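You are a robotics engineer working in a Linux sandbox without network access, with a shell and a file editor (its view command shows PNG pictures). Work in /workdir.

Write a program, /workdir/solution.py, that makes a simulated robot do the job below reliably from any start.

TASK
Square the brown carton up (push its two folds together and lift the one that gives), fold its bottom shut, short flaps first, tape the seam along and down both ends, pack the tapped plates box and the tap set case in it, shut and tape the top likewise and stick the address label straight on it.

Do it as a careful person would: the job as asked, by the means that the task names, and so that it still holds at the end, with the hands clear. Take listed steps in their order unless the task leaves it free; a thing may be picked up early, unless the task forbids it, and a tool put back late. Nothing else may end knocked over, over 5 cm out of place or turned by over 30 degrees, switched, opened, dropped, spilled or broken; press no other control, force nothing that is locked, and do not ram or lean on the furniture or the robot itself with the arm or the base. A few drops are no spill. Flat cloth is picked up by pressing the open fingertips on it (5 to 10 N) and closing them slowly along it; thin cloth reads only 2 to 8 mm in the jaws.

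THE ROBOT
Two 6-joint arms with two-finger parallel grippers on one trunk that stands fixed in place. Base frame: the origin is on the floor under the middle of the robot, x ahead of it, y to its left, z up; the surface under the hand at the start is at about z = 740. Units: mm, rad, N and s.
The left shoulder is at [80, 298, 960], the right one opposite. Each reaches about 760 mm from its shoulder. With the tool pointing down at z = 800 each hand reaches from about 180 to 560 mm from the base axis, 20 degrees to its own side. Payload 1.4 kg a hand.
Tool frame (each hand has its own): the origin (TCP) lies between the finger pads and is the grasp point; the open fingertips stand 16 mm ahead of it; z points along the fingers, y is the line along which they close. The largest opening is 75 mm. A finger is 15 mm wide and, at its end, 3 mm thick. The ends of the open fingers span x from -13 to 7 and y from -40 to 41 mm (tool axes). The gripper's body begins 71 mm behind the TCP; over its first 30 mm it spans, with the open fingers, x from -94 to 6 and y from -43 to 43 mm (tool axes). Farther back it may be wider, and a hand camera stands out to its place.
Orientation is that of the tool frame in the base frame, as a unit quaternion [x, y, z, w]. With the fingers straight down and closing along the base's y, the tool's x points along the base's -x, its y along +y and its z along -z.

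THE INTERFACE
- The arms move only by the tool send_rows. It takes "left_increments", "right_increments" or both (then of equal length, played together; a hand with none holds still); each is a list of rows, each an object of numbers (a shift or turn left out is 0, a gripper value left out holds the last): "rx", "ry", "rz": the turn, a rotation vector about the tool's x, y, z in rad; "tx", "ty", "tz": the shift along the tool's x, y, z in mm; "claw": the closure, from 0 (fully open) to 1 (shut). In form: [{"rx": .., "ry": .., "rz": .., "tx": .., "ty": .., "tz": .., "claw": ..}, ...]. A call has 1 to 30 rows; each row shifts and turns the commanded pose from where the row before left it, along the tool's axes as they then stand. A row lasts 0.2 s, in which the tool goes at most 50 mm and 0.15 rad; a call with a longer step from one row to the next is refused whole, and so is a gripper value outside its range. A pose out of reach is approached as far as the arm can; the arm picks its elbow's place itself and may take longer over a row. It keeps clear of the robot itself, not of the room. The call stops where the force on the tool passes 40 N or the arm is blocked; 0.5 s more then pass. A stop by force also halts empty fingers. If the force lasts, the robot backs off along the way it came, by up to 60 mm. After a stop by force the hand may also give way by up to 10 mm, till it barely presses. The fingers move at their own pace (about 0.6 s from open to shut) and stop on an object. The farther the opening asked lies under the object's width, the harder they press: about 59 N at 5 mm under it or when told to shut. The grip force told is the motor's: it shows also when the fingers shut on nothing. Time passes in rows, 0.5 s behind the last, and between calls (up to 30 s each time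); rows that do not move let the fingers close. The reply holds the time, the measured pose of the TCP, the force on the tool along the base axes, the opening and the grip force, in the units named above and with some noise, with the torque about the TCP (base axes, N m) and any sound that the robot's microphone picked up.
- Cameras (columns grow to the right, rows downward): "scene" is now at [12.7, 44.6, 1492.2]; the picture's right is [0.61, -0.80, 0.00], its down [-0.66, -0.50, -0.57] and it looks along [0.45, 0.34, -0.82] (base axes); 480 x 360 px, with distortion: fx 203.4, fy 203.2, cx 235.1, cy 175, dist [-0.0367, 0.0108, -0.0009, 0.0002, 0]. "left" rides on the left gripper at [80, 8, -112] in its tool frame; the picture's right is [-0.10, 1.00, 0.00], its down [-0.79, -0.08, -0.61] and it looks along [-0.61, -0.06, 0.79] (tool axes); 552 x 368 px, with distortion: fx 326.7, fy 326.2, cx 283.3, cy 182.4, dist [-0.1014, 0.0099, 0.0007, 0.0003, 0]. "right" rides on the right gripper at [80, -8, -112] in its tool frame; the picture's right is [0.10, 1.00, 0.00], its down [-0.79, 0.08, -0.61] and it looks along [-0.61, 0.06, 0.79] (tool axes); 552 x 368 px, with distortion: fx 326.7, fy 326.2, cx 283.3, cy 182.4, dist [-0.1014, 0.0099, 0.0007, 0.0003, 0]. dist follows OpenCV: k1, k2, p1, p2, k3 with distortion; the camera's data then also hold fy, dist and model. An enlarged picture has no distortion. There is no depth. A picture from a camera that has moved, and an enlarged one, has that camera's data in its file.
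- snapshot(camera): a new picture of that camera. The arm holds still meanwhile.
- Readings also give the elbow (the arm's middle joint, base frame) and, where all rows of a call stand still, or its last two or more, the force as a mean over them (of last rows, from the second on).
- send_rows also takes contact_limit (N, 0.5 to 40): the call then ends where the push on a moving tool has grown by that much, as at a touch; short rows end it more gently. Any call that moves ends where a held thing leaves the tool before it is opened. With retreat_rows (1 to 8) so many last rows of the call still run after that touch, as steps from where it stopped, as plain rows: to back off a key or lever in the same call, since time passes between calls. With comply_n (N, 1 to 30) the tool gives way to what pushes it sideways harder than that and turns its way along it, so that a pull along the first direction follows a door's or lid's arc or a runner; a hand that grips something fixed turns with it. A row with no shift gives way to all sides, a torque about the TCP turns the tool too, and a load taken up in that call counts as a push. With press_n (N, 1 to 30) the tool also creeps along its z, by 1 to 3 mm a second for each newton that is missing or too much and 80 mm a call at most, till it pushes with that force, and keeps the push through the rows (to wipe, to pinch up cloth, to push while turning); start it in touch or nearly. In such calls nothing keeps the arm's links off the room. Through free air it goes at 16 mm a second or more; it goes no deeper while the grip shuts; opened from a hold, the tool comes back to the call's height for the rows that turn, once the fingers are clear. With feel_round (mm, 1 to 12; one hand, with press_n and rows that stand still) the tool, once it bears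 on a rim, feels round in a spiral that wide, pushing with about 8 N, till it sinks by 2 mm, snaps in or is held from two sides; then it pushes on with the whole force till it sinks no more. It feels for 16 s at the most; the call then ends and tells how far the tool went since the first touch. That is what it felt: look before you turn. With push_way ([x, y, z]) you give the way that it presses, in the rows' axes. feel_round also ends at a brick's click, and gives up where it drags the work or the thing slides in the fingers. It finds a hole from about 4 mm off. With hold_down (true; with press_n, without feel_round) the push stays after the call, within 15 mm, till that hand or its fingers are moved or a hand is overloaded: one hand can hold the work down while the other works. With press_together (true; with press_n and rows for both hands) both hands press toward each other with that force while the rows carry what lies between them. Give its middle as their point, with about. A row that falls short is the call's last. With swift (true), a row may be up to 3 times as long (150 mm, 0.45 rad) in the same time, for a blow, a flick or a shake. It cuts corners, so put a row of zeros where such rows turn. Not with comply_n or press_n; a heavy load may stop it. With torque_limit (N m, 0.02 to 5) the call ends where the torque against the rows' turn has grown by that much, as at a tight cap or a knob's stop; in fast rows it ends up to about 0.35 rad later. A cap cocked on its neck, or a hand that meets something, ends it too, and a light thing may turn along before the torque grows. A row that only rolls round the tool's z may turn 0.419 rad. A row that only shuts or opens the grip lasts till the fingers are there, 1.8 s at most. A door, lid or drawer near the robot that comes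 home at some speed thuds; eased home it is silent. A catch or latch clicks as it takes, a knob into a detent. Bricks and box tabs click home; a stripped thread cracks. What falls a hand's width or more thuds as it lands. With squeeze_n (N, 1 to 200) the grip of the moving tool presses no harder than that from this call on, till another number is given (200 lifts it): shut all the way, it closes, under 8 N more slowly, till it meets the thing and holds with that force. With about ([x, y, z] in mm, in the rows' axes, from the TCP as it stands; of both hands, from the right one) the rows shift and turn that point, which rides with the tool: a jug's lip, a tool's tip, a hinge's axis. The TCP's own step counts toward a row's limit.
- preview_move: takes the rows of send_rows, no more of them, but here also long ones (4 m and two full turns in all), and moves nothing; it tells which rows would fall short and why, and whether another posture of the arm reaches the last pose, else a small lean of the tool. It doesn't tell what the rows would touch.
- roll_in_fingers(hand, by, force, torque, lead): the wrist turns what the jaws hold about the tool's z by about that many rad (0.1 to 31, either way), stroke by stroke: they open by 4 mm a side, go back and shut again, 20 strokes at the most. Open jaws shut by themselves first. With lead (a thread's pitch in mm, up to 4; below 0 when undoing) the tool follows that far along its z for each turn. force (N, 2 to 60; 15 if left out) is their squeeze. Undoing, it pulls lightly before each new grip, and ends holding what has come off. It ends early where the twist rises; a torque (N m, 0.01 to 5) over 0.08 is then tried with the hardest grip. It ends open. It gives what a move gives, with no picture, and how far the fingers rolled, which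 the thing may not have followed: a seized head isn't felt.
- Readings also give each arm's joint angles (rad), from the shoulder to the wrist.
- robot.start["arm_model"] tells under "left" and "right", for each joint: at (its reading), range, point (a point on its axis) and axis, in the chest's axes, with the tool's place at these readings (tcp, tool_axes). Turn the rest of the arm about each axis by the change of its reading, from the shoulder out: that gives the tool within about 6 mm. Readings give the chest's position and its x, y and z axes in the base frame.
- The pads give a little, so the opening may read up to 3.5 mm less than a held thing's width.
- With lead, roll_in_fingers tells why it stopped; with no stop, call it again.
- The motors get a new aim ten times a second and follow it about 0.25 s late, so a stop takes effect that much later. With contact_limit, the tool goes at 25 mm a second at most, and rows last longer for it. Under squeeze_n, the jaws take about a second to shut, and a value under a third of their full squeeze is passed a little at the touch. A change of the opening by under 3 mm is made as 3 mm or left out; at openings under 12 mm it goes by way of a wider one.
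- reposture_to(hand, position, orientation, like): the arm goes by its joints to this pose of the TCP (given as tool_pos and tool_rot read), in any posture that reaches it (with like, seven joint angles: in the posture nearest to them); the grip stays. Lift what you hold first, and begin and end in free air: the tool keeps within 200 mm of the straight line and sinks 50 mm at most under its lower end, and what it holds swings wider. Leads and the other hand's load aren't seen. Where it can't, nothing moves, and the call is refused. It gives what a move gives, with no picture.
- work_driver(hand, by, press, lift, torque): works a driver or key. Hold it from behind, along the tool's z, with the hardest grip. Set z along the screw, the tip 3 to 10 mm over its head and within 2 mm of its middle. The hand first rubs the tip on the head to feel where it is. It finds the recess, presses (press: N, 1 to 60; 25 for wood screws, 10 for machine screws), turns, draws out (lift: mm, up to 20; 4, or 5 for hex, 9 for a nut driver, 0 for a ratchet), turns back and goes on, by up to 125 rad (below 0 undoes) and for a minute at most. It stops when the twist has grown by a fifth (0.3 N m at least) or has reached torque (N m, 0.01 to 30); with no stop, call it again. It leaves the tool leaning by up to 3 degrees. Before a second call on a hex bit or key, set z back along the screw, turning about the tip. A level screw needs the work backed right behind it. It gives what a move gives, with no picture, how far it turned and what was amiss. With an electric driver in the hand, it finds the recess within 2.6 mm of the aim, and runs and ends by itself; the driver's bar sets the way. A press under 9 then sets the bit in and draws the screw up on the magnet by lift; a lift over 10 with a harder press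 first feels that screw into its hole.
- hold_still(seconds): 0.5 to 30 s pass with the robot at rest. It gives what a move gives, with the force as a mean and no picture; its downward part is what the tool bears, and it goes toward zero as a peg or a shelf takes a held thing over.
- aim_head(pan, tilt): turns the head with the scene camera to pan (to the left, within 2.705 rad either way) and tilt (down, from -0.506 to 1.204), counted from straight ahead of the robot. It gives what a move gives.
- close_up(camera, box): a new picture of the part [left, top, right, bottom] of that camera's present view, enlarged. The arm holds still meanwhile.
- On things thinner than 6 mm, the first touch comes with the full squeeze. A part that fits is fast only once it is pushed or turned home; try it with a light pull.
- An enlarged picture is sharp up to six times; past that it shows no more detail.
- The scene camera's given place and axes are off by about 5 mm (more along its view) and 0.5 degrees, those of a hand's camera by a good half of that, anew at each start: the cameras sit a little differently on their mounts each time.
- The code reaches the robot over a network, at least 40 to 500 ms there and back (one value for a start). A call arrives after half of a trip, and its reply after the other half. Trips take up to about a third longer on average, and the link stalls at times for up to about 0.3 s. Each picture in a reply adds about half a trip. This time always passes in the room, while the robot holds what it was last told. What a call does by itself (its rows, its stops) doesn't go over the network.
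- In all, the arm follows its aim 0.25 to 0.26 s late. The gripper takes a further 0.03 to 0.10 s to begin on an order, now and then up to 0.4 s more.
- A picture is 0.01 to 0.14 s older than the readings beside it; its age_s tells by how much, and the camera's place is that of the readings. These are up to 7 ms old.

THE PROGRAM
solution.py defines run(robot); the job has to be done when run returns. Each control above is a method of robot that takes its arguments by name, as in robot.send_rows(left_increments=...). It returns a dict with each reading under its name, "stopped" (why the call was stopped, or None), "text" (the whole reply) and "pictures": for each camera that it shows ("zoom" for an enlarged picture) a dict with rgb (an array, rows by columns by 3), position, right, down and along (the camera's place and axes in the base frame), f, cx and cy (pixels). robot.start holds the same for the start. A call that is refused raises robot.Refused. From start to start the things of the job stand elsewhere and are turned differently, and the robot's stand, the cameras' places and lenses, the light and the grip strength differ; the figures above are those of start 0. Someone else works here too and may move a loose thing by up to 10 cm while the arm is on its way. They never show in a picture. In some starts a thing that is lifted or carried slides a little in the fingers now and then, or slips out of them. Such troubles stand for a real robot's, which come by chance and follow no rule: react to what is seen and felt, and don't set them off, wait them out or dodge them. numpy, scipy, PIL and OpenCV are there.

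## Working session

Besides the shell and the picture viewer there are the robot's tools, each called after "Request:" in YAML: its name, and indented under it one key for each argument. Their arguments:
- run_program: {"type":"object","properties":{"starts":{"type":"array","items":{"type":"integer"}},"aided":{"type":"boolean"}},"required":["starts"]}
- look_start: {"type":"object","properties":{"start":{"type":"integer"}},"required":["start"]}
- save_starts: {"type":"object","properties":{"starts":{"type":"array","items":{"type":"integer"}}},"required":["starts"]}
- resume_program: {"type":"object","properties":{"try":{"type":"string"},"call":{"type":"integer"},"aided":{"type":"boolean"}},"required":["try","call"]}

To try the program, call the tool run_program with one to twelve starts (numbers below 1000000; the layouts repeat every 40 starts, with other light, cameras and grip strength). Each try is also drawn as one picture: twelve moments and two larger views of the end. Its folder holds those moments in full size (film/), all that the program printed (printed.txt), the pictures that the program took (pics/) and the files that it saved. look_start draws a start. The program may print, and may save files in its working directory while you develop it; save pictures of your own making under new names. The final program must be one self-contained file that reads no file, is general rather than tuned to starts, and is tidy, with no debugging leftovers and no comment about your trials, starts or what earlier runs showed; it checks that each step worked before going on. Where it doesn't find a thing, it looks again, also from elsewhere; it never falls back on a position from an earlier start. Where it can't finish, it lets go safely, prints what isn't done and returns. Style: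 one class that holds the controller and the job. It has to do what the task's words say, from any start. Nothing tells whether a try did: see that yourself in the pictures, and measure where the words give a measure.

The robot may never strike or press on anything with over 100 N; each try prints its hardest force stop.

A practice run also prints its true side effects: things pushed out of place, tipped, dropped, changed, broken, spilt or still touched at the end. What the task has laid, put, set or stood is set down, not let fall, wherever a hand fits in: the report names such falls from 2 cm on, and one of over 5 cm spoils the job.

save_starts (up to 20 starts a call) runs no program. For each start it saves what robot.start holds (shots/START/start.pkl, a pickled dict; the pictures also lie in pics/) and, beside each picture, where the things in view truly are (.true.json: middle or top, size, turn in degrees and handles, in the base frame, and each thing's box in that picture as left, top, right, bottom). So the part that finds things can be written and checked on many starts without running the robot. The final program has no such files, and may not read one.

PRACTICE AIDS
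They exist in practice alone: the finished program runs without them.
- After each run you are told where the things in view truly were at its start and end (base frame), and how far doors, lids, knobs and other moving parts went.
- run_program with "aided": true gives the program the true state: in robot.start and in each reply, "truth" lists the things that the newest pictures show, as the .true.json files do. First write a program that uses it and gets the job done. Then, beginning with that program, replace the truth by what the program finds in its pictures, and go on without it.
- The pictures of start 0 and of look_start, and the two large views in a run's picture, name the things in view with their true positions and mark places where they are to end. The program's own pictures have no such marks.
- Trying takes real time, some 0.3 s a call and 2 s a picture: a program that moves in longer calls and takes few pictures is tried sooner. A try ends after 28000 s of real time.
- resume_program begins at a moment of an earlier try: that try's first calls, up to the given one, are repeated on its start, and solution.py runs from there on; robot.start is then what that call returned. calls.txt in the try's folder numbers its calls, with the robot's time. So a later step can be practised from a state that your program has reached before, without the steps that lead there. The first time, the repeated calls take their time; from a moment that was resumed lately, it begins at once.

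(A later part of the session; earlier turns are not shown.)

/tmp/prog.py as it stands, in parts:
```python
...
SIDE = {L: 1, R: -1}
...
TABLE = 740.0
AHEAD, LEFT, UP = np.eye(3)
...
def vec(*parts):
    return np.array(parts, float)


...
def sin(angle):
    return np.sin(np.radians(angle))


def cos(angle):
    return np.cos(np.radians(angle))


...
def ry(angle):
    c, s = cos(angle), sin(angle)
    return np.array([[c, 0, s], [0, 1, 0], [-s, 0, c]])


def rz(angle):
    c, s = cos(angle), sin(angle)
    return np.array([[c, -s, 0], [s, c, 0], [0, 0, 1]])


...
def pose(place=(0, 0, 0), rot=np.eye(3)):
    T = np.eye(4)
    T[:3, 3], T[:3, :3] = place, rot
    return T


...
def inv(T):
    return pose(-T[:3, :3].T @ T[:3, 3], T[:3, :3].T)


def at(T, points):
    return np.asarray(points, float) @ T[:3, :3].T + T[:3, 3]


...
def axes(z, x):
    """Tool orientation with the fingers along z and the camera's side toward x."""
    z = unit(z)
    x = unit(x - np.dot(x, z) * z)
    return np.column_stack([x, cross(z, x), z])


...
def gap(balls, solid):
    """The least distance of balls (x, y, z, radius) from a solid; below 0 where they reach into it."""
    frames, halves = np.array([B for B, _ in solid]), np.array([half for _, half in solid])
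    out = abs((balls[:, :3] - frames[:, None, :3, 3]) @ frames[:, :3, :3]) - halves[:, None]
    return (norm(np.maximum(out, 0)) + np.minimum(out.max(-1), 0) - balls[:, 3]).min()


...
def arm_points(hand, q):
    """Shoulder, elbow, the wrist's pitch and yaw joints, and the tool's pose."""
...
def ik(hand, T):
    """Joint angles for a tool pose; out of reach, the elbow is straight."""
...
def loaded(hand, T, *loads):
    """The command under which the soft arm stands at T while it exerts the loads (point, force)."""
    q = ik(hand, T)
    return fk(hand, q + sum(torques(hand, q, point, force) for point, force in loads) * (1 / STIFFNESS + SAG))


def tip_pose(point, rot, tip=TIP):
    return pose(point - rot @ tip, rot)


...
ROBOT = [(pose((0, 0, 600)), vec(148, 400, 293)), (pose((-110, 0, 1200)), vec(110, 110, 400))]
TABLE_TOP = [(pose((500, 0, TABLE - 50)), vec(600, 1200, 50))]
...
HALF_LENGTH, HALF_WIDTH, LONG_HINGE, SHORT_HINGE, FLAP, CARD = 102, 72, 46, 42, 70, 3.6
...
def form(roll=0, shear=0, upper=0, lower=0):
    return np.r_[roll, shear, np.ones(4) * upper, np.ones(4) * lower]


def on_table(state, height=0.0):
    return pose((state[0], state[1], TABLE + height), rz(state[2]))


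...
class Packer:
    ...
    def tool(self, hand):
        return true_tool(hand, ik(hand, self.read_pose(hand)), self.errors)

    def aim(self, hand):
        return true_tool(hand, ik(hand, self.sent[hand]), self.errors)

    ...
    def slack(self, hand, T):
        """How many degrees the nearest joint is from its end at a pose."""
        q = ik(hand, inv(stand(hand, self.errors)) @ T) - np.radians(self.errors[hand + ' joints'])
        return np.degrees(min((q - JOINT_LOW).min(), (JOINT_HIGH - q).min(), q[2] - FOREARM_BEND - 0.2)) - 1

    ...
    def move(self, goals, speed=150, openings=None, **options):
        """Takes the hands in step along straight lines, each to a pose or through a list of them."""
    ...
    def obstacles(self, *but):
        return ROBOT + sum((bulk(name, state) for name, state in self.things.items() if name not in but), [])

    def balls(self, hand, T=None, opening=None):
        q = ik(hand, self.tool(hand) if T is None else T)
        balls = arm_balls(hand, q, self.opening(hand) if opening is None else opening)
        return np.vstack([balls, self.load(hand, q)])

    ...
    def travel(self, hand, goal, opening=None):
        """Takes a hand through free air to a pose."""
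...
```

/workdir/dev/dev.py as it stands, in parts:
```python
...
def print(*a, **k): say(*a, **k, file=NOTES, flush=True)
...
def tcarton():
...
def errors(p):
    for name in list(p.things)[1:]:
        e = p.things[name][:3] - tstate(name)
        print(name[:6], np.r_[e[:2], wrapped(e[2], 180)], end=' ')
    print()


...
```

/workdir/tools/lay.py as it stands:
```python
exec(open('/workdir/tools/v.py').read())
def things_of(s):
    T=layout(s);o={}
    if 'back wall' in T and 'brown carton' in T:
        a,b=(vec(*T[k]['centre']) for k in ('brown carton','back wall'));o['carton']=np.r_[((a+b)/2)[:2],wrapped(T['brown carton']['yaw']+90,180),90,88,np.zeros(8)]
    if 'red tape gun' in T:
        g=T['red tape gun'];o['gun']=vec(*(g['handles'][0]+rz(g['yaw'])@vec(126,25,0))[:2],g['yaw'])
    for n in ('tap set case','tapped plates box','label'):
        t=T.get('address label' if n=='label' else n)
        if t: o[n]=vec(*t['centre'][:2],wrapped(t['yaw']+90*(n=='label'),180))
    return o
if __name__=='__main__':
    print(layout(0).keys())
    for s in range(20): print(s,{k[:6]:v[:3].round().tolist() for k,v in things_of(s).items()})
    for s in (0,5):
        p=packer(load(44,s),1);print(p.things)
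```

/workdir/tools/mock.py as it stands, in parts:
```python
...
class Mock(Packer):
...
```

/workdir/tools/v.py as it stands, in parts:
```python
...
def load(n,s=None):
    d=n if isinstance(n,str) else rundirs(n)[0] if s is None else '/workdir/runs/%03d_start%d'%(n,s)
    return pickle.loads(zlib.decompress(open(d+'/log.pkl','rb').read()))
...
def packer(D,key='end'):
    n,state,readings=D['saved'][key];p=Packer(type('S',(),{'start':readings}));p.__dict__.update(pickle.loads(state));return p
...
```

```bash
cd /workdir && cat prog/70_tape.py prog/80_pack.py prog/85_label.py prog/90_job.py; cat exp/d5.py dev/dev.py
```

```text
    # Taping

    def gun_rest(self):
        """A place for the gun beside the work, turned so that the hand can take it either way round."""
        others = self.obstacles('gun', 'carton') + [(on_table(self.work_spot()), vec(170, 130, 100))]

        def merit(state):
            return min(gap(balls_of(bulk('gun', state), 40), others) - 15,
                       *(self.slack(R, shifted(gun_frame(state) @ grip, UP * height))
                         for grip in (TAPING_GRIP, *CARRYING_GRIPS) for height in (0, 80)))

        return max((vec(x, y, yaw) for x in (400, 430, 460) for y in (-330, -355, -380) for yaw in range(30, 81, 10)),
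                   key=merit)

    def take_gun(self):
        """Takes the gun for taping. The wrist cannot turn that far as the gun lies at first, so it is laid anew."""
        if self.grip_room(R, 'gun', self.find('gun'), TAPING_GRIP) < 12:
            state = self.pick(R, 'gun', CARRYING_GRIPS)
            if self.gun_home is None:
                self.gun_home = state
            self.put(R, self.gun_rest())
        self.pick(R, 'gun', [TAPING_GRIP])

    def return_gun(self):
        if self.gun_home is not None:
            self.pick(R, 'gun', CARRYING_GRIPS)
            self.put(R, self.gun_home)

    def run_tape(self):
        """Rolls the tape up one end of the carton, along the seam and down the other end, and cuts it."""
        def gun(along, height, slope, ahead=0, down=0):
            return self.holding(R, gun_on(state, along, height, slope), rz(state[2]) @ (0, ahead, -down))

        def roll(*stations, speed=30):
            self.heard = ''
            self.move({R: [gun(*station) for station in stations]}, speed)

        wall = HALF_LENGTH + CARD / 2 + ROLLER
        self.find('carton')
        state = self.approach('carton', lambda state: {L: seam_hold(state, 65)}, 50)
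        self.move({L: [seam_hold(state, 40, 2), seam_hold(state, 2, 14)]}, 40)
        self.push_on({L: seam_hold(state, 0)}, speed=40)
        self.travel(R, gun(-wall - 16, 30, 96))
        roll((-wall - 16, -58, 96), (-wall, -58, 96, 5))
        roll((-wall, -5, 96, 4))
        roll((-wall, 28, 96), (-90, 28, 95), (-90, ROLLER, 95, 0, 6))
        roll((-45, ROLLER, 95, 0, 6))
        self.move({L: [seam_hold(state, 0), shifted(seam_hold(state, 45), rz(state[2]) @ LEFT * 40)]}, 80)
        self.travel(L, side_hold(state, 30), 0)
        self.move({L: side_hold(state, 0, 9)}, 40)
        roll((0, ROLLER, 85, 0, 6), (50, ROLLER, 65, 0, 6), (106, ROLLER, 47, 0, 6))
        roll((114, 10, 45, 0, 4), (wall + 10, 0, 43), (wall, -6, 43, -3))
        roll((wall, -58, 43, -4))
        for slope in (50, 58, 66, 74):
            roll((wall, -58, slope, -3))
            if 'snap' in self.heard:
                break
        roll((wall + 35, -58, 55), (wall + 35, 45, 55), speed=60)
        self.move({L: side_hold(state, 40)}, 80)
        state[UPPER] = 90
        self.stand_clear(R, L)

    def tape(self):
        self.take_gun()
        self.run_tape()
        self.put(R, self.gun_rest())
        if not self.taped():
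            raise RuntimeError('the tape has a gap')

    def taped(self):
        """Whether tape lies along the whole seam and down both ends. A hand's camera looks at the far end."""
        top = lid(self.find('carton'))
        near, far = (at(top, [(0, end * 104, -depth) for depth in (12, 30, 48)]) for end in (1, -1))
        seam = at(top, [(0, along, 0) for along in range(-90, 91, 15)])
        if not tape_shows(self.view(corners(carton_solid(self.things['carton']))), self.grey, np.r_[near, seam], top[:3, 0]):
            return False
        self.travel(R, end_outlook(self.things['carton']), 75)
        return tape_shows(self.picture(R), self.grey, far, top[:3, 0])

    # Packing

    def packed(self, name):
        """Whether the scene camera sees an item at its place in the carton."""
        state = self.find('carton')
        picture = self.view(corners(carton_solid(state)))
        red, _, blue = channels(picture, self.grey)
        share = (red - blue < 0.25)[silhouette(picture, [(in_carton(state, name), ITEMS[name] / 2)], -8)].mean()
        return share > 0.3

    def pack(self, name):
        grips = [item_grip(name, end, 15) for end in (0, 180)]
        state = self.find(name)
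        if max(self.grip_room(L, name, state, grip) for grip in grips) < 8:
            self.park(name, balls_of(carton_solid(self.things['carton'])))
        self.pick(L, name, grips)
        self.held[L] = name, grips[0]
        state = self.approach('carton', lambda state: {L: self.holding(L, in_carton(state, name, 180))}, None)
        way = [eased(L, self.holding(L, in_carton(state, name, lift))) for lift in (180, 150, 120, 80, 20)]
        self.move({L: way}, 80)
        self.move({L: in_carton(state, name) @ grips[0]}, 25)
        self.grip(L, GRIP_WIDTH[name] + 8)
        del self.held[L]
        self.move({L: way[::-1]}, 80)
        if not self.packed(name):
            raise RuntimeError(f'the {name} is not in the carton')

    # Labelling

    def take_label(self):
        def handiest(state):
            def room(pitch):
                poses = [frame('label', state) @ pose(by) @ label_grip(pitch) for by in ((0, 0, 0), (-30, 0, 8))]
                return min(self.room(L, poses, 30, self.obstacles('label') + TABLE_TOP), 12)

            return label_grip(max(range(14, 51, 4), key=room))

        def near(state, *by):
            return frame('label', state) @ pose(by) @ handiest(state)

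        self.find('label')
        state = self.approach('label', lambda state: {L: near(state, -30, 0, 8)}, 30)
        self.move({L: near(state, 0, 0, 0)}, 40)
        self.grip(L, 0)
        self.move({L: [near(state, -back, 0, up) for back, up in ((10, 4), (30, 18), (55, 50), (70, 100))]}, 40)
        self.held[L] = 'label', label_grip(-14)

    def stick_label(self):
        """Lays the label down from its far edge on, and holds it there while the fingers draw out from under it."""
        self.find('carton')
        state = self.approach('carton', lambda state: {L: shifted(laying(state, 40), UP * 25)}, None)
        self.move({L: [laying(state, angle) for angle in range(40, -1, -8)]}, 30)
        self.travel(R, dabbing(state, -5, height=35), 0)
        self.move({R: dabbing(state, -5, force=7)}, 30)
        del self.held[L]
        self.move({L: [laying(state, 3)] * 4}, 30, {L: 14})
        self.move({L: [laying(state, 3, 35), laying(state, 30, 50)]}, 30)
        self.move({R: dabbing(state, -5, height=40)}, 80)

    def press_label(self):
        self.find('carton')
        state = self.approach('carton', lambda state: {R: dabbing(state, 0, height=40)}, 0)
        self.move({R: [dabbing(state, along, across, *dab) for across in (0, -25, 25)
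                       for along in (10, 29, 48, -10, -29, -48) for dab in ((12, 0), (0, 8), (0, 8), (0, 8), (12, 0))]}, 60)
        self.move({R: dabbing(state, -48, 25, 40)}, 80)
        place = label_place(self.find('carton'))
        middle = np.r_[place[:2, 3], bearing(place[:, 0])]
        seen, fit = find_bright(self.view(corners([(place, LABEL / 2)])), (pose(UP * place[2, 3]), LABEL / 2),
                                middle, (30, 30, 25))
        print('label', seen - middle, fit)
        if fit < 0.45 or abs(seen[2] - middle[2]) > 6:
            raise RuntimeError('the label is not straight on the carton')

    def label(self):
        self.take_label()
        self.stick_label()

    # The job

    def let_go(self):
        """Draws the hands out of a step that has gone wrong, and sets down what they still hold."""
        for hand in (R, L):
            name = self.held.get(hand, [None])[0]
            if name in GRIP_WIDTH and self.opening(hand) < GRIP_WIDTH[name] - 10:
                del self.held[hand]
            self.relax(hand)
            if hand not in self.held:
                self.grip(hand, self.opening(hand) + 8)
        for hand in (R, L):
            way = [eased(hand, shifted(self.aim(hand), UP * 20))]
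            while len(way) < 10 and gap(self.balls(hand, way[-1]), self.obstacles()[len(ROBOT):] + TABLE_TOP) < 20:
                way.append(eased(hand, shifted(way[-1], UP * 20)))
            self.move({hand: way}, 60)
            self.stand_clear(hand)
        for hand, (name, _) in list(self.held.items()):
            if name == 'gun':
                self.put(hand, self.gun_rest())
            elif name in ITEMS:
                self.put(hand, self.parking_place(name, balls_of(carton_solid(self.things['carton']))))

    def attempt(self, step):
        """Whether a step works within a few tries."""
        for _ in range(3):
            try:
                step()
                return True
            except (RuntimeError, self.robot.Refused) as trouble:
                print(f'Trouble: {trouble}')
            try:
                self.let_go()
            except (RuntimeError, self.robot.Refused) as trouble:
                print(f'Trouble while letting go: {trouble}')
        return False

    def steps(self):
        return [('find the things', self.calibrate),
                ('square the carton', self.square),
                ('stand it bottom up', self.stand_up),
                ('move it to the work spot', self.settle),
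                ('fold the first bottom flap', self.crease_short),
                ('fold the other bottom flaps', self.fold_rest),
                ('tape the bottom', self.tape),
                ('turn the carton upright', self.turn_upright),
                ('move it back to the work spot', self.settle),
                *((f'pack the {name}', lambda name=name: self.pack(name)) for name in ITEMS),
                ('fold the first top flap', self.crease_short),
                ('fold the other top flaps', self.fold_rest),
                ('tape the top', self.tape),
                ('put the tape gun back', self.return_gun),
                ('stick the label on', self.label),
                ('press the label down', self.press_label)]

    def work(self):
        steps = self.steps()
        while steps and self.attempt(steps[0][1]):
            del steps[0]
        print('Not done: ' + '; '.join(task for task, _ in steps) if steps else 'The carton is packed, taped and labelled.')


def run(robot):
    Packer(robot).work()
def experiment(p):
    first=FIRST or 0
    for k,(task,step) in list(enumerate(p.steps()))[first:LAST]:
        ENDS[:]=['bottom']*(k in (4,5,6))+['top']*(k in (11,12,13))
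        def logged():
            try: step()
            except Exception as e:
                print('  #%d'%(len(LOG)+OFFSET),*['%s:%d' % (f.name, f.lineno) for f in traceback.extract_tb(e.__traceback__)[1:]],tcarton());raise
        ok=p.attempt(logged)
        p.checkpoint(k+1)
        if k==0: errors(p)
        elif k in (1,4,6,11,13,16) or not ok: print(k,tcarton(),tlabel() if k>14 else '')
        if not ok: print('FAILED',task);return
    print('DONE')
LAST=99


import base64, pickle, time, traceback, zlib
np.set_printoptions(precision=1, suppress=True, linewidth=200)
VERBOSE, ENDS = 0, []
say, NOTES = print, open('notes.txt', 'w')
def print(*a, **k): say(*a, **k, file=NOTES, flush=True)
KEEP = {}
LOG, TRUTH, SAVED, PICS = [], {}, {}, []


def note_truth(reply):
    for t in reply.get('truth') or []:
        TRUTH[t['name'].replace('brown carton ', '')] = dict(t, n=len(LOG))


class Dev(Packer):
    def call(self, control, **arguments):
        reply = super().call(control, **arguments)
        who = [f.name for f in traceback.extract_stack() if f.name not in ('call', 'play', 'run', '<module>')][-5:]
        LOG.append(dict({k: v for k, v in reply.items() if k != 'pictures'}, control=control, who=who,
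                        tool={h: self.tool(h) for h in SIDE}, aim={h: self.aim(h) for h in SIDE}))
        note_truth(reply)
        if control in ('send_rows', 'hold_still'):
            extra = [l for l in reply['text'].split('\n') if not l.startswith(('time_s', 'left_', 'right_', 'chest', 'head p', 'stop', 'heard: rip', 'heard: snap')) and 'joints allow' not in l]
            if extra or reply['stopped']:
                print('  #%d' % (len(LOG) + OFFSET), who[-3:], (reply['stopped'] or '')[:110], [e[:150] for e in extra])
        return reply

    def picture(self, camera, box=None):
        p = super().picture(camera, box)
        PICS.append(dict(p, camera=camera, n=len(LOG) + OFFSET, things=dict(self.things), read={h: self.read_pose(h) for h in SIDE}, tool={h: self.tool(h) for h in SIDE}, truth=dict(TRUTH)))
        return p

    def spot(self, name, picture, middle, span, freedom=()):
        state, fit = super().spot(name, picture, middle, span, freedom)
        for q in PICS[::-1]:
            if q['rgb'] is picture['rgb']:
                q.setdefault('spots', []).append((name, state, fit, middle, span, freedom));break
        self.last_spot = state, fit
        return state, fit

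    def still_there(self, name, camera='scene'):
        before = self.things[name]
        ok = super().still_there(name, camera)
        d = (self.last_spot[0] - before)[:3]
        if VERBOSE or not ok or norm(d) > 5 or self.last_spot[1] < .85: print('  there?', name[:6], camera, ok, d, '%.2f' % self.last_spot[1], 'pic', len(PICS) - 1)
        return ok

    def checkpoint(self, key):
        SAVED[key] = (len(LOG) + OFFSET, pickle.dumps(dict({k: v for k, v in self.__dict__.items() if k not in ('robot', 'readings')}, truth={k: dict(v, n=-1) for k, v in TRUTH.items()})),
                      {k: v for k, v in self.readings.items() if k not in ('pictures', 'truth', 'arm_model')})


def tflaps(end):
    return [round(TRUTH.get(k + ' ' + end + ' flap', {}).get('now', -99)) for k in ('front', 'back', 'left', 'right')]


def tcarton():
    try:
        fresh = lambda k: TRUTH.get(k, {}).get('n') == len(LOG)
        a, b = ('left wall', 'right wall') if fresh('left wall') and fresh('right wall') else ('brown carton', 'back wall')
        wall = [abs(TRUTH[k]['now'] - 180 * (k[0] == 'b')) for k in ('left wall', 'right wall', 'back wall') if fresh(k)]
        c = TRUTH['brown carton']
        return '%s yaw %.0f tilt %.0f wall %s %s%s' % (np.add(TRUTH[a]['centre'], TRUTH[b]['centre']) / 2, wrapped(c['yaw'] + 90, 180), c['tilt'], wall[:1], ' '.join(str(tflaps(e)) for e in ENDS), ' STALE' * (not (fresh(a) and fresh(b))))
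    except KeyError:
        return ''


def run(robot):
    p = Dev.__new__(Dev)
    if RESUME:
        state, readings = pickle.loads(zlib.decompress(base64.b64decode(RESUME)))
        p.__init__(type('Start', (), {'start': {**readings, **robot.start}}))
        p.__dict__.update(pickle.loads(state), robot=robot)
    else:
        p.__init__(robot)
    if RESUME and p.drawings is None:
        p.drawings = np.zeros((0, 4))
    TRUTH.update(p.__dict__.pop('truth', {}))
    note_truth(robot.start)
    t0 = time.process_time()
    try:
        experiment(p)
    except Exception as e:
        say(*['%s:%d' % (f.name, f.lineno) for f in traceback.extract_tb(e.__traceback__)[1:]], repr(e)[:300])
    finally:
        p.checkpoint('end')
        try:
            blind(p)
        except Exception:
            pass
        print('calls', len(LOG), 'pics', len(PICS), 'cpu %.0f' % (time.process_time() - t0))
        open('log.pkl', 'wb').write(zlib.compress(pickle.dumps(dict(log=LOG, saved=SAVED, pics=PICS, offset=OFFSET)), 1))


def tstate(name):
    T = TRUTH
    try:
        if name == 'carton':
            a, b = (vec(*T[k]['centre']) for k in ('brown carton', 'back wall'))
            return vec(*((a + b) / 2)[:2], T['brown carton']['yaw'] + 90)
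        if name == 'gun':
            g = T['red tape gun']
            return vec(*(g['handles'][0] + rz(g['yaw']) @ vec(131, 24, 0))[:2], g['yaw'])
        t = T['address label' if name == 'label' else name]
        return vec(*t['centre'][:2], t['yaw'] + 90 * (name == 'label'))
    except KeyError:
        return np.full(3, np.nan)


def errors(p):
    for name in list(p.things)[1:]:
        e = p.things[name][:3] - tstate(name)
        print(name[:6], np.r_[e[:2], wrapped(e[2], 180)], end=' ')
    print()


def blind(p):
    p.picture('scene', [120, 90, 400, 300])
    for h in SIDE:
        if h not in p.held and 1 < p.opening(h) < 5: p.grip(h, 40)
        p.travel(h, fk(h, vec(0.75 * SIDE[h], -0.3, 1.2, -0.3, 0, 0)))
    p.call('aim_head', pan=0, tilt=-0.5); p.picture('scene')


def tlabel():
    t = TRUTH.get('address label')
    return t and '%s yaw %s tilt %s z %s%s' % (t['centre'], t['yaw'], t['tilt'], t['foot_top_z'], ' STALE' * (t['n'] != len(LOG)))
```

```bash
cd /workdir && cat tools/v.py tools/ed.py | head -120; cat exp/d4.py; cat tools/m.py
```

```text
import sys,json,pickle,glob,os,zlib,time
exec(compile(''.join(open(f).read() for f in sorted(glob.glob('/workdir/prog/*.py'))),'/tmp/prog.py','exec'))
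open('/tmp/prog.py','w').write(''.join(open(f).read() for f in sorted(glob.glob('/workdir/prog/*.py'))))
np.set_printoptions(precision=1,suppress=True,linewidth=200)
def rundirs(n): return sorted(glob.glob('/workdir/runs/%03d_*'%n),key=lambda d:int(d.split('start')[1]))
def load(n,s=None):
    d=n if isinstance(n,str) else rundirs(n)[0] if s is None else '/workdir/runs/%03d_start%d'%(n,s)
    return pickle.loads(zlib.decompress(open(d+'/log.pkl','rb').read()))
def tile(ims,cols,out='/workdir/view/a.png',scale=1):
    ims=[i['rgb'] if isinstance(i,dict) else i for i in ims]
    ims=[np.uint8(i*255) if i.dtype==bool else np.uint8(np.clip(i,0,255)) for i in ims]
    H=max(i.shape[0] for i in ims);W=max(i.shape[1] for i in ims)
    M=np.zeros((((len(ims)+cols-1)//cols)*H,cols*W,3),np.uint8)
    for k,i in enumerate(ims): M[k//cols*H:k//cols*H+i.shape[0],k%cols*W:k%cols*W+i.shape[1]]=i if i.ndim==3 else i[...,None]
    cv2.imwrite(out,cv2.resize(M[:,:,::-1],None,fx=scale,fy=scale,interpolation=cv2.INTER_AREA if scale<1 else cv2.INTER_CUBIC))
def draw(p,solid,im=None,col=(0,255,255),hid=True):
    im=p['rgb'].copy() if im is None else im
    if hid: cv2.drawContours(im,cv2.findContours(np.uint8(p['hidden']),cv2.RETR_LIST,cv2.CHAIN_APPROX_NONE)[0],-1,(255,0,255),1)
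    for c in (corners(solid) if solid else []): cv2.polylines(im,[cv2.convexHull(np.int32(np.clip(project(p,c),-9999,9999)*16))],True,col,1,cv2.LINE_AA,4)
    return im
def packer(D,key='end'):
    n,state,readings=D['saved'][key];p=Packer(type('S',(),{'start':readings}));p.__dict__.update(pickle.loads(state));return p
def layout(s):
    T={}
    for f in glob.glob('/workdir/shots/%d/pics/*.true.json'%s):
        for t in json.load(open(f))['things']: T[t['name'].replace('brown carton ','')]=t
    return T
def rect(p,F,hx,hy,s=3,grid=10):
    U,V=np.meshgrid(np.arange(-hx,hx,1/s),np.arange(hy,-hy,-1/s));uv=project(p,at(F,np.stack([U,V,0*U],-1))).astype(np.float32)
    im=cv2.remap(p['rgb'],uv[...,0],uv[...,1],cv2.INTER_CUBIC)
    if grid:
        g=im.copy();g[(hy%grid)*s::grid*s]=g[:,(hx%grid)*s::grid*s]=(0,255,255);g[hy*s]=g[:,hx*s]=(255,0,0);im=cv2.addWeighted(im,.7,g,.3,0)
    return im
def spots(P,cols=4,scale=.6):
    ims=[]
    for q in P:
        im=draw(q,None)
        for name,state,fit,*_ in q.get('spots',[]): draw(q,shape(name,state),im);cv2.putText(im,'%s %.2f'%(q['n'],fit),(5,25),0,.8,(255,0,0),2)
        ims.append(im)
    tile(ims,cols,scale=scale)
def trace(D,who,hands=(L,R),F=np.eye(4),most=14,skip=0):
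    n=0
    for i,l in enumerate(D['log']):
        if who in l['who'] and l['control'] in('send_rows','hold_still'):
            n+=1
            if n<=skip: continue
            if n>most+skip: break
            print(i+1+D['offset'],l['who'][-1],*['%s %s d%s F%s o%.0f'%(h[0],at(inv(F)@l['tool'][h],TIP),(at(l['aim'][h],TIP)-at(l['tool'][h],TIP))@F[:3,:3],(vec(*l[h+'_wrist_force'])@F[:3,:3]).round(),l[h+'_opening']) for h in hands])
def tc(l):
    T={t['name'].replace('brown carton ',''):t for t in l.get('truth') or []}
    w=[abs(T[k]['now']-180*(k[0]=='b')) for k in ('left wall','right wall','back wall') if k in T]
    for a,b in (('left wall','right wall'),('brown carton','back wall')):
        if a in T and b in T: return '%s y%s t%s w%s'%(np.add(T[a]['centre'],T[b]['centre'])/2,'brown carton' in T and wrapped(T['brown carton']['yaw']+90,180),T.get('brown carton',{}).get('tilt'),np.round(w[:1],1))
    return 'w%s'%w[:1]
def trace(D,who,hands=(L,R),F=np.eye(4),most=14,skip=0,since=0):
    n=0
    for i,l in enumerate(D['log']):
        if who in l['who'] and l['control'] in('send_rows','hold_still') and i+1+D['offset']>=since:
            n+=1
            if n<=skip: continue
            if n>most+skip: break
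            I=lambda v:str(np.round(v).astype(int).tolist()).replace(', ',' ')
            print(i+1+D['offset'],l['who'][-1],*['%s%s d%s F%s o%.0f'%(h[0],I(at(inv(F)@l['tool'][h],TIP)),I((at(l['aim'][h],TIP)-at(l['tool'][h],TIP))@F[:3,:3]),I(vec(*l[h+'_wrist_force'])@F[:3,:3]),l[h+'_opening']) for h in hands],tc(l))
import glob
def sub(a,b):
    hits=[f for f in glob.glob('/workdir/prog/*.py')+['/workdir/dev/dev.py'] if a in open(f).read()]
    assert len(hits)==1 and open(hits[0]).read().count(a)==1,(hits,a)
    s=open(hits[0]).read();open(hits[0],'w').write(s.replace(a,b))
def put(code):
    """replace the def of the same name"""
    import re
    code=code.strip('\n')+'\n';head=re.match(r'( *)def (\w+)\(',code);ind=head.group(1)
    pat=re.compile(r'^%sdef %s\(.*?\n(?=\n*(?:^ {0,%d}\S|\Z))'%(ind,head.group(2),len(ind)),re.S|re.M)
    hits=[f for f in glob.glob('/workdir/prog/*.py') if pat.search(open(f).read())];assert len(hits)==1,(hits,head.group(2))
    s=open(hits[0]).read();open(hits[0],'w').write(pat.sub(lambda m:code,s,1))
def experiment(p):
    st=p.things['carton'];yaw=st[2]
    def pin(x,z,g,roll,spare=0,force=0):
        poses={}
        for hand, side in SIDE.items():
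            inward = rz(yaw) @ LEFT * -side
            tip = at(on_table(st),(x,0,z)) - inward * (HALF_LENGTH + 1.5 + spare)
            rot = rz(yaw)@axes((0, -side * sin(g), -cos(g)), -AHEAD)
            if roll: rot=max((rot@rz(r) for r in (roll,-roll)),key=lambda r:r[2,0]*roll)
            corner = vec(6 * np.clip(rot[:, 0] @ inward * 10, -1, 1), 0, 15)
            poses[hand] = loaded(hand, tip_pose(tip, rot, corner), (tip, inward * force))
        return poses
    for x,z,g,roll in ((-30,72,50,0),(-30,115,50,0),(-30,72,55,90),(-30,72,55,60),(-30,72,35,90),(-30,72,60,-90)):
        for h,T in pin(x,z,g,roll,25).items(): p.travel(h,T,0)
        p.move(pin(x,z,g,roll,5),60);p.move(pin(x,z,g,roll,0,5),30)
        a=[at(p.tool(h),TIP) for h in SIDE]
        p.move(pin(x,z-12,g,roll,0,5),30)
        say((x,z,g,roll),*['%s F%s'%(at(p.tool(h),TIP)-b,vec(*p.readings[h+'_wrist_force'])) for h,b in zip(SIDE,a)],tcarton()[-22:],[round(p.slack(h,p.aim(h))) for h in SIDE])
        p.move(pin(x,z,g,roll,0,2),30);p.move(pin(x,z,g,roll,25),60)
exec(open('/workdir/tools/mock.py').read())
import builtins,io,contextlib
from multiprocessing import Pool
def f(s):
    o=io.StringIO()
    with contextlib.redirect_stdout(o):
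        m=Mock(mock_things(s));t=time.process_time();print(s,end=' ')
        try:
            with contextlib.redirect_stdout(io.StringIO()):
                for n in sys.argv[2:]: eval('m.'+n+'()'*('(' not in n))
        except Exception as e: print(*['%s:%d' % (f.name, f.lineno) for f in traceback.extract_tb(e.__traceback__)[1:]], repr(e)[:300])
        print('%.0fs'%(time.process_time()-t),end='');m.report(*eval(os.environ.get("LIM","4,4,28")))
    return o.getvalue()
print(''.join(Pool().map(f,eval(sys.argv[1]))))
```

```bash
cd /workdir && cat > exp/d4.py <<'E'
def pad_pinch(point, yaw, roll, spare=0, force=0):
    poses = {}
    for hand, side in SIDE.items():
        inward = rz(yaw) @ LEFT * -side
        tip = point - inward * (HALF_LENGTH + 1.5 + spare)
        rot = rz(yaw) @ ry(roll) @ axes((0, -side * sin(50), -cos(50)), -AHEAD)
        poses[hand] = loaded(hand, tip_pose(tip, rot, (0, side * 37.5, 15)), (tip, inward * force))
    return poses
def experiment(p):
    st=p.things['carton'];yaw=st[2];say(st[:5],tcarton())
    def pin(x,z,roll,spare=0,force=0): return pad_pinch(at(on_table(st),(x,0,z)),yaw,roll,spare,force)
    def tell(*a): say(*a,*['%s F%s'%(at(inv(on_table(st))@p.tool(h),(0,SIDE[h]*37.5,15)).round(),vec(*p.readings[h+'_wrist_force']).round()) for h in SIDE],tcarton(),[round(p.slack(h,p.aim(h))) for h in SIDE])
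    for h,T in pin(-92,108,-20,25).items(): p.travel(h,T,75)
    p.move(pin(-92,108,-20,5),60);p.move(pin(-92,108,-20,0,3),30);tell('grip')
    for x,z,r in ((-92,140,-15),(-85,180,-5),(-70,215,5),(-40,250,15),(0,250,15),(0,232,15),(20,218,15),(36,204,15)):
        p.move(pin(x,z,r,0,3),30);tell(x,z)
    p.move(pin(36,204,15,25),40);tell('free')
if __name__=='x': pass
E
cat > /tmp/a.py <<'E'
exec(open('/workdir/tools/v.py').read());exec(open('/workdir/exp/d4.py').read())
p=packer(load(60,1),2);st=p.things['carton'];print(st[:5],p.things['leaflet'])
for x,z in ((-92,108),(-70,215),(0,250),(36,204)):
    print(x,z,[(r,[round(p.slack(h,T)) for h,T in pad_pinch(at(on_table(st),(x,0,z)),st[2],r,0,3).items()],round(min(gap(p.balls(h,T,75),p.obstacles('carton')+TABLE_TOP) for h,T in pad_pinch(at(on_table(st),(x,0,z)),st[2],r).items()))) for r in (-40,-20,0,15,30)])
E
python3 /tmp/a.py; ./build -r 060_start1 2 exp/d4.py
```

```text
[384.3  51.4   4.6  90.    2.7] [599.2 -75.7  -1.6]
-92 108 [(-40, [6, 16], -30), (-20, [22, 32], 17), (0, [36, 42], 65), (15, [33, 37], 99), (30, [30, 32], 79)]
-70 215 [(-40, [29, 36], 77), (-20, [41, 49], 109), (0, [34, 41], 111), (15, [20, 29], 106), (30, [5, 13], 97)]
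0 250 [(-40, [43, 53], 109), (-20, [39, 46], 112), (0, [21, 29], 104), (15, [3, 8], 92), (30, [-15, -18], 65)]
36 204 [(-40, [42, 51], 112), (-20, [38, 45], 108), (0, [27, 33], 97), (15, [7, 10], 79), (30, [-14, -13], 52)]
resume 060_start1 230
```

```bash
cd /workdir && sed -i 's/108,-20/108,-15/g; s/,15)/,5)/g; s/204,15,25/204,5,25/; s/SIDE\[h\]\*37.5,5)/SIDE[h]*37.5,15)/' exp/d4.py && grep -n "37.5\|204" exp/d4.py | cut -c1-150 && ./build -r 060_start1 2 exp/d4.py
```

```text
7:        poses[hand] = loaded(hand, tip_pose(tip, rot, (0, side * 37.5, 15)), (tip, inward * force))
12:    def tell(*a): say(*a,*['%s F%s'%(at(inv(on_table(st))@p.tool(h),(0,SIDE[h]*37.5,15)).round(),vec(*p.readings[h+'_wrist_force']).round()) for h 
15:    for x,z,r in ((-92,140,-15),(-85,180,-5),(-70,215,5),(-40,250,5),(0,250,5),(0,232,5),(20,218,5),(36,204,5)):
17:    p.move(pin(36,204,5,25),40);tell('free')
resume 060_start1 230
```

Request:
resume_program:
  try: "060_start1"
  call: 230
  aided: true

```text
start 1: the program ran to its end; ended at 463 s after 19 calls; force stops 0; side effects: none; picture: runs/062_start1/film.png
truly, at the start (base frame, mm): brown carton middle [423.0, -47.0, 742.0], turned -80.0 degrees; tapped plates box middle [333.0, 189.0, 762.0], turned -58.0 degrees; brown carton inside top [384.0, -54.0, 813.0], turned -80.0 degrees; tap set case middle [476.0, 280.0, 754.0], turned -118.0 degrees; address label middle [607.0, 229.0, 815.0], turned -92.0 degrees; brown carton left bottom flap middle [342.0, -31.0, 748.0], turned to 0.0 degrees (shut 90.0, open 0.0); brown carton front bottom flap middle [343.0, -61.0, 742.0], turned to 0.0 degrees (shut 90.0, open 0.0); brown carton back bottom flap middle [366.0, -199.0, 751.0], turned to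 0.0 degrees (shut 90.0, open 0.0); brown carton left wall middle [418.0, -18.0, 748.0], turned to 2.0 degrees (shut 90.0, open 0.0); brown carton left top flap middle [495.0, -5.0, 748.0], turned to 0.0 degrees (shut 90.0, open 0.0); label feeder middle [633.0, 227.0, 777.0], turned -92.0 degrees; brown carton back wall middle [446.0, -185.0, 751.0], turned to 178.0 degrees (shut 90.0, open 0.0); brown carton front top flap middle [503.0, -34.0, 742.0], turned to 0.0 degrees (shut 90.0, open 0.0); brown carton back top flap middle [527.0, -172.0, 751.0], turned to 0.0 degrees (shut 90.0, open 0.0); red tape gun middle [431.0, -356.0, 769.0], turned 13.0 degrees; leaflet middle [695.0, -73.0, 873.0], turned -91.0 degrees
truly, at the end (base frame, mm): tapped plates box middle [361.0, 422.0, 762.0], turned 1.0 degrees; tap set case middle [357.0, 541.0, 754.0], turned -180.0 degrees; address label middle [607.0, 229.0, 815.0], turned -92.0 degrees
truly, parts that move: brown carton left bottom flap turns from 90 (shut) to 0 (open) degrees: 0 at the start, 0 to 2.9 on the way, 1.4 at the end; brown carton front bottom flap turns from 90 (shut) to 0 (open) degrees: 0 at the start, 0 to 0.7 on the way, 0.7 at the end; brown carton back bottom flap turns from 90 (shut) to 0 (open) degrees: 0 at the start, 0 to 0.1 on the way, 0.1 at the end; brown carton left wall turns from 90 (shut) to 0 (open) degrees: 2 at the start, 2 to 88.1 on the way, 87.3 at the end; brown carton left top flap turns from 90 (shut) to 0 (open) degrees: 0 at the start, 0 to 1.4 on the way, 1.4 at the end; brown carton back wall turns from 90 (shut) to 0 (open) degrees: 178 at the start, 91.9 to 178 on the way, 92.7 at the end; brown carton front top flap turns from 90 (shut) to 0 (open) degrees: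 0 at the start, 0 to 0 on the way, 0 at the end; brown carton back top flap turns from 90 (shut) to 0 (open) degrees: 0 at the start, -0.3 to 0 on the way, -0.3 at the end
[384.3  51.4   4.6  90.    2.7] [384.   53.  813.5] yaw 5 tilt 0 wall [88.1]  STALE
grip [-93. 100. 112.] F[ 0.  2. -0.] [ -92. -101.  111.] F[-0. -2.  0.] [384.   53.5 814. ] yaw 5 tilt 0 wall [87.9]  [27, 36]
-92 140 [-92. 100. 143.] F[ 0. -0. -1.] [ -91. -101.  142.] F[ 0. -0. -0.] [383.5  54.5 814. ] yaw 5 tilt 0 wall [87.7]  [31, 40]
-85 180 [-85.  98. 184.] F[1. 0. 1.] [ -85. -100.  184.] F[-1.  0. -0.] [383.5  53.5 814. ] yaw 5 tilt 0 wall [87.3]  [37, 43]
-70 215 [-70.  98. 220.] F[-1. -0.  0.] [-69. -99. 218.] F[-0.  0. -0.] [383.5  53.5 814. ] yaw 5 tilt 0 wall [87.3]  [29, 40]
-40 250 [-40.  99. 254.] F[-1. -1. -0.] [ -39. -100.  253.] F[-1.  0. -0.] [383.5  53.5 814. ] yaw 5 tilt 0 wall [87.3]  [19, 28]
0 250 [ -0.  98. 254.] F[-0. -0. -1.] [ -1. -99. 254.] F[-1.  0. -0.] [383.5  53.5 814. ] yaw 5 tilt 0 wall [87.3]  [15, 22]
0 232 [ -1.  99. 236.] F[ 0. -0.  0.] [ -0. -99. 236.] F[1. 0. 0.] [383.5  53.5 814. ] yaw 5 tilt 0 wall [87.3]  [19, 26]
20 218 [ 19.  99. 221.] F[-1. -0.  1.] [ 20. -99. 222.] F[-2.  0. -1.] [383.5  53.5 814. ] yaw 5 tilt 0 wall [87.3]  [20, 26]
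36 204 [ 35.  99. 208.] F[3. 0. 1.] [ 35. -98. 207.] F[-2.  0. -0.] [383.5  53.5 814. ] yaw 5 tilt 0 wall [87.3]  [20, 26]
free [ 36. 129. 204.] F[-1. -0. -0.] [  36. -129.  204.] F[-1. -0. -0.] [383.5  53.5 814. ] yaw 5 tilt 0 wall [87.3]  [16, 21]
```

```bash
cd /workdir
cat tools/mock.py | head -90; cat > /tmp/a.py <<'E'
exec(open('/workdir/tools/v.py').read())
p=packer(load(60,1),2);p.errors={k:0*v for k,v in p.errors.items()}
def end_grip(st,hand,pitch,h,skew,depth=20):
    return on_table(st)@tip_pose(vec(depth-112,SIDE[hand]*102,h),rz(-SIDE[hand]*skew)@axes((cos(pitch),0,-sin(pitch)),-UP))
for hand in SIDE:
  for x in (380,395,410,425):
    for y in (-80,-20,50):
        st=np.r_[x,y,4,form(90)];row=[]
        for pitch,h in ((10,95),(18,78),(25,60)):
            row.append(' '.join('%3d/%3d'%(p.slack(hand,T),gap(p.balls(hand,T,60),ROBOT)) for skew in (20,35,50,65) for T in [end_grip(st,hand,pitch,h,skew,-5)]))
        print(hand[0],x,y,' | '.join(row))
E
python3 /tmp/a.py
```

```text
"""Kinematic stand-in: runs the steps without physics or vision; reports slack and clearance per move."""
exec(open('/workdir/tools/lay.py').read().split("if __name__")[0])
import traceback
tcarton=lambda:'';tflaps=lambda e:'';ENDS=[0]
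class Bot:
    class Refused(Exception): pass
class Mock(Packer):
    def __init__(self,things,quiet=False):
        b=Bot();b.start={}
        for h in SIDE:
            T=fk(h,vec(0.75*SIDE[h],-0.05,1.75,1.2,0,0));b.start.update({h+'_tool_pos':T[:3,3],h+'_tool_rot':Rotation.from_matrix(T[:3,:3]).as_quat(),h+'_opening':75})
        super().__init__(b);self.things=dict(things);self.worst={};self.why={};self.next=None
    def call(self,control,**a):
        who=[f for f in traceback.extract_stack() if f.filename=='/tmp/prog.py' and f.name not in('roll','play','move','travel','grip','push_on','relax')]
        key='%s:%d'%(who[-1].name,who[-1].lineno) if who else ''
        rows={h:a[h+'_increments'] for h in SIDE if h+'_increments' in a}
        assert len({len(r) for r in rows.values()})<2
        for k in range(max(map(len,rows.values()),default=0)):
            for h in rows:
                r=rows[h][k];t=vec(r['tx'],r['ty'],r['tz']);w=vec(r['rx'],r['ry'],r['rz'])
                if norm(t)>50 or norm(w)>.15: raise Bot.Refused('long row '+key)
                T=self.read_pose(h)@pose(t,turn(np.degrees(w)))
                self.readings.update({h+'_tool_pos':T[:3,3],h+'_tool_rot':Rotation.from_matrix(T[:3,:3]).as_quat()})
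                if 'claw' in r: self.readings[h+'_opening']=75*(1-r['claw'])
            A,B=self.balls(L),self.balls(R);hh=(cdist(A[:,:3],B[:,:3])-A[:,3:]-B[:,3]).min()
            for h in rows:
                v=vec(self.slack(h,self.tool(h)),gap(self.balls(h),self.obstacles('carton',*([self.target] if who and who[-1].name in('pick','put') else []))),hh)
                if v[1]<min(8,self.worst.get((key,h),(0,99))[1]):
                    B=self.balls(h);g={n:gap(B,bulk(n,t)) for n,t in self.things.items() if n!='carton'};g['robot']=gap(B,ROBOT);n=min(g,key=g.get)
                    self.why[key,h]=n,int(np.argmin([gap(b[None],ROBOT if n=='robot' else bulk(n,self.things[n])) for b in B]))-2*len(FINGER)
                self.worst[key,h]=np.minimum(self.worst.get((key,h),v),v)
        self.heard+='rip snap'
        return {'stopped':None,'text':''}
    target=None
    def pick(self,hand,name,*a):
        self.target=name;return super().pick(hand,name,*a)
    def grip(self,hand,o,squeeze=200):
        super().grip(hand,o,squeeze)
        if o==0: self.readings[hand+'_opening']={'pick':GRIP_WIDTH.get(self.target)}.get(traceback.extract_stack()[-2].name,2.5)
        return self.opening(hand)
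    def view(self,*a): pass
    def still_there(self,*a): return True
    def find(self,name,forms=None,freedom=()):
        self.stand_clear()
        if traceback.extract_stack()[-2].name=='square' and forms:
            k=self.things[name];self.things[name]=np.r_[at(on_table(k),LEFT*70)[:2],k[2],form(90)]
        return self.things[name]
    def slide(self,spot):
        super().slide(spot);print('slide',(spot-self.things['carton'])[:2],end=' ');self.things['carton']=spot
    def park(self,name,zone):
        super().park(name,zone);print('park',name[:6],self.things[name],end=' ')
    def tip_over(self,*a):
        super().tip_over(*a);k=self.things['carton']
        self.things['carton']=np.r_[at(on_table(k),AHEAD*-32)[:2],k[2],form(90,0,90) if not k[ROLL] else form(0,0,0,k[UPPER][0])]
    def report(self,slack=4,room=8,hands=15):
        print();[print('    ',k,v,self.why.get(k,'')) for k,v in self.worst.items() if (v<(slack,room,hands)).any()]
def mock_things(s):
    t=things_of(s);t.setdefault('carton',np.r_[440,-110,15,form(90,88)]);t.setdefault('gun',vec(500,-410,10))
    t['leaflet']=vec(max(560,corners(carton_solid(t['carton']))[...,0].max()+25),-110,0);return t
def staged(self,lower=0,upper=(53,53,90,90)):
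    self.things['carton']=np.r_[self.work_spot(),form(0,0,upper,lower)]
    self.things['tap set case']=vec(360,460,0);self.things['tapped plates box']=vec(360,340,0)
Mock.staged=staged;Mock.picture=lambda *a:None
Mock.packed=lambda *a:True;tape_shows=lambda *a:True
import collections;TRUTH=collections.defaultdict(lambda:collections.defaultdict(int))
def here(self,lower=90,upper=0):
    self.make_room();self.things['carton']=np.r_[self.work_spot(),form(0,0,upper,lower)];self.things['gun']=self.gun_rest()
Mock.here=here
def packs(self):
    for n in ITEMS: self.pack(n)
Mock.packs=packs
tlabel=lambda:''
def shut(self):
    self.things['carton']=np.r_[self.work_spot()+(8,-5,-4),form(0,0,90,90)];[self.things.pop(n,0) for n in ITEMS]
Mock.shut=shut
l 380 -80  12/-55 -11/-39 -25/-20 -27/ -6 |  17/-61   8/-45  -3/-20  -5/  1 |  20/-65  11/-48   6/-22   6/  7
l 380 -20  -4/-55 -38/-39 -59/-20 -50/ -6 |   3/-61 -10/-45 -27/-20 -19/  1 |   6/-65  -1/-48  -4/-22  -3/  7
l 380 50 -62/-55 -148/-54 -147/-38 -63/ -6 | -17/-61 -104/-45 -104/-20 -18/  1 |  -9/-65 -44/-48 -44/-22  -9/  7
l 395 -80   9/-40 -11/-24 -22/-19 -22/ -5 |  18/-46   8/-30  -2/-10  -2/ 10 |  21/-50  12/-33   8/ -7   8/ 20
l 395 -20  -8/-40 -36/-24 -50/-19 -39/ -4 |   4/-46  -9/-30 -21/-10 -12/ 12 |   7/-50   0/-33  -2/ -7   0/ 20
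l 395 50 -61/-40 -109/-29 -101/-19 -43/  4 | -20/-46 -75/-30 -64/-10  -8/ 14 |  -8/-50 -28/-33 -21/ -7  -5/ 20
l 410 -80   6/-25 -11/-20 -20/-11 -19/ -5 |  18/-31   8/-15   0/  0   0/ 11 |  21/-35  13/-18  10/  6  10/ 23
l 410 -20 -10/-25 -33/-20 -42/-11 -31/ -3 |   5/-31  -8/-15 -16/  0  -6/ 13 |   8/-35   1/-18   0/  6   2/ 23
l 410 50 -56/-25 -91/-20 -78/-11 -29/  4 | -19/-31 -53/-15 -39/  0  -5/ 22 |  -6/-35 -17/-18  -9/  6  -2/ 31
l 425 -80   5/-20 -10/-18 -17/ -6 -15/ -2 |  19/-16   8/ -8   0/  9   3/ 15 |  22/-20  15/ -3  12/ 20  13/ 27
l 425 -20 -11/-20 -30/-18 -35/ -6 -24/ -3 |   6/-16  -6/ -8 -11/  9  -1/ 15 |   9/-20   3/ -3   2/ 18   5/ 28
l 425 50 -50/-20 -74/-18 -59/ -4 -20/  4 | -17/-16 -38/ -8 -25/ 11  -1/ 24 |  -4/-20 -10/ -3  -5/ 20   0/ 35
r 380 -80 -128/-66 -137/-47 -43/ -9   7/ 26 | -123/-65 -134/-40 -11/  0   5/ 32 | -119/-43 -67/-21  -9/  6   5/ 37
r 380 -20 -73/-33 -100/-20 -73/ -9 -16/  9 | -34/-40 -63/-18 -34/  0  -3/ 28 |  -8/-43 -22/-21  -8/  6   0/ 37
r 380 50 -18/-33 -38/-20 -42/ -9 -25/ -2 |   2/-40 -12/-18 -15/  0  -1/ 15 |   5/-43   0/-21   0/  6   3/ 26
r 395 -80 -142/-44 -110/-22 -29/  3   7/ 40 | -115/-25 -77/-10  -8/ 12   8/ 46 | -55/-28 -25/ -6  -5/ 19   8/ 51
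r 395 -20 -64/-20 -81/-19 -54/ -2  -9/ 10 | -28/-25 -44/-10 -20/ 12   0/ 31 |  -6/-28 -13/ -6  -5/ 19   2/ 42
r 395 50 -18/-20 -34/-19 -34/ -5 -19/  0 |   3/-25 -10/-10 -10/ 10   3/ 19 |   6/-28   2/ -6   2/ 19   6/ 32
r 410 -80 -110/-22 -84/-11 -20/  9   8/ 55 | -77/-12 -43/  0  -5/ 26  10/ 61 | -29/-13 -10/  8  -2/ 33  11/ 65
r 410 -20 -55/-20 -64/-11 -40/ -2  -3/ 15 | -23/-12 -31/  0 -11/ 15   3/ 38 |  -4/-13  -6/  8  -2/ 24   6/ 50
r 410 50 -17/-20 -30/-11 -28/ -5 -13/  6 |   3/-12  -7/  0  -6/ 10   6/ 26 |   8/-13   4/  8   4/ 21   9/ 39
r 425 -80 -88/-16 -62/ -3 -13/  8   8/ 66 | -50/ -5 -26/ 12  -1/ 28  13/ 75 | -16/  1  -6/ 22   0/ 39  14/ 80
r 425 -20 -47/-16 -51/ -6 -30/ -2   1/ 23 | -18/ -5 -21/ 10  -4/ 16   6/ 46 |  -2/  1  -2/ 19   1/ 28   9/ 59
r 425 50 -16/-16 -26/ -6 -23/ -4  -9/ 16 |   4/ -5  -5/  9  -2/ 13   9/ 35 |  10/  1   6/ 19   7/ 26  12/ 48
```

```bash
cd /workdir && cat > /tmp/a.py <<'E'
exec(open('/workdir/tools/v.py').read())
p=packer(load(60,1),2);p.errors={k:0*v for k,v in p.errors.items()}
def end_grip(st,side,pitch,h,skew,depth=20):
    return on_table(st)@tip_pose(vec(depth-112,side*102,h),rz(skew)@axes((cos(pitch),0,-sin(pitch)),UP))
hand=L
for x in (380,405,430):
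    for y in (-80,-20,50):
        st=np.r_[x,y,4,form(90)];row=[]
        for pitch,h in ((45,95),(55,85),(65,65)):
            row.append(' '.join('%3d/%3d/%3d'%(min(p.slack(hand,T),p.slack(hand,U)),gap(p.balls(hand,T,50),ROBOT),arm_points(hand,ik(hand,T))[2][0]) for skew in (0,15,30) for T,U in [(end_grip(st,1,pitch,h,skew,-8),end_grip(st,1,pitch,h,skew,20))]))
        print(x,y,' | '.join(row))
for x,y,yaw in ((395,-35,57),(395,-35,45),(380,0,57)):
  print(x,y,yaw,[(pitch,[round(p.slack(L,on_table(vec(x,y,yaw),116+up)@pose(rot=ry(90))@pose(-UP*72)@pose(-UP*TABLE)@end_grip(np.zeros(3),1,pitch,h,0))) for up in (0,30)]) for pitch,h in ((45,95),(55,85),(65,65))])
E
python3 /tmp/a.py; cat >> tools/mock.py <<'E'
def where(self): print(self.things['carton'][:3],self.things['leaflet'][0],file=sys.stderr,end=' ')
Mock.where=where
E
LIM=-99,-99,-99 OMP_NUM_THREADS=1 python3 tools/m.py "range(20)" square where >/dev/null
```

```text
380 -80  15/-45/ 93  37/-45/104  23/-32/125 |  13/-34/112  31/-36/122  31/-29/140 |   9/-26/135  26/-28/143  38/-23/159
380 -20  11/-45/ 93  33/-45/104  33/-32/126 |   8/-34/111  27/-36/122  40/-29/141 |   4/-26/134  22/-28/143  38/-23/159
380 50   4/-45/ 92  26/-45/104  40/-32/126 |   0/-34/109  21/-36/121  37/-29/141 |  -4/-26/131  14/-28/142  31/-23/159
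405 -80   9/-30/117  31/-22/129  26/-14/151 |   7/-23/136  26/-16/146  32/ -4/166 |   5/-12/159  22/ -5/168  38/  1/184
405 -20   4/-30/116  26/-22/129  37/-11/152 |   2/-23/134  22/-16/146  40/ -4/166 |   0/-12/157  17/ -5/167  34/  1/184
405 50  -4/-30/112  18/-22/127  39/ -7/152 |  -7/-23/130  14/-16/144  32/ -4/165 | -10/-12/153   9/ -5/165  26/  1/183
430 -80   3/ -5/140  25/  0/153  28/  6/177 |   2/  1/159  22/  8/170  34/ 20/191 |   0/ 12/182  18/ 19/192  35/ 26/209
430 -20  -2/ -5/137  20/  0/152  40/  8/177 |  -2/  1/156  17/  8/169  35/ 20/190 |  -5/ 12/180  13/ 19/190  30/ 26/208
430 50 -12/ -5/132  11/  0/149  33/  8/176 | -13/  1/151   8/  8/166  27/ 20/189 | -15/ 12/175   4/ 19/187  22/ 26/206
395 -35 57 [(45, [13, 6]), (55, [12, 5]), (65, [11, 5])]
395 -35 45 [(45, [-5, -12]), (55, [-11, -18]), (65, [-18, -24])]
380 0 57 [(45, [11, 4]), (55, [8, 1]), (65, [3, -1])][405.1   9.8   4. ] 630.5645080921603 [390.1  49.8   4. ] 602.7537738478861 [390.1  29.8   4. ] 560.0 [375.1   9.8   4. ] 610.0105749045779 [405.1   9.8   4. ] 628.4357106943 [464.9 -12.   12. ] 652.7065234719129 [390.1   9.8   4. ] 607.9993447064188 [375.1 -10.2   4. ] 586.1220405732424 [405.1   9.8   4. ] 603.0 [375.1 -30.2   4. ] 560.0 [390.1   9.8   4. ] 611.7932875272245 [405.1   9.8   4. ] 608.8309234328505 [415.4  -1.   12. ] 603.2065234719129 [405.1   9.8   4. ] 603.0 [405.1  29.8   4. ] 579.749910362051 [405.1   9.8   4. ] 663.6264915669781 [398.2  14.1   6. ] 563.3309234328505 [372.2 -22.9   6. ] 560.0 [421.9 -42.4  15. ] 620.2952594045539 [375.1  29.8   4. ] 560.0 
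```

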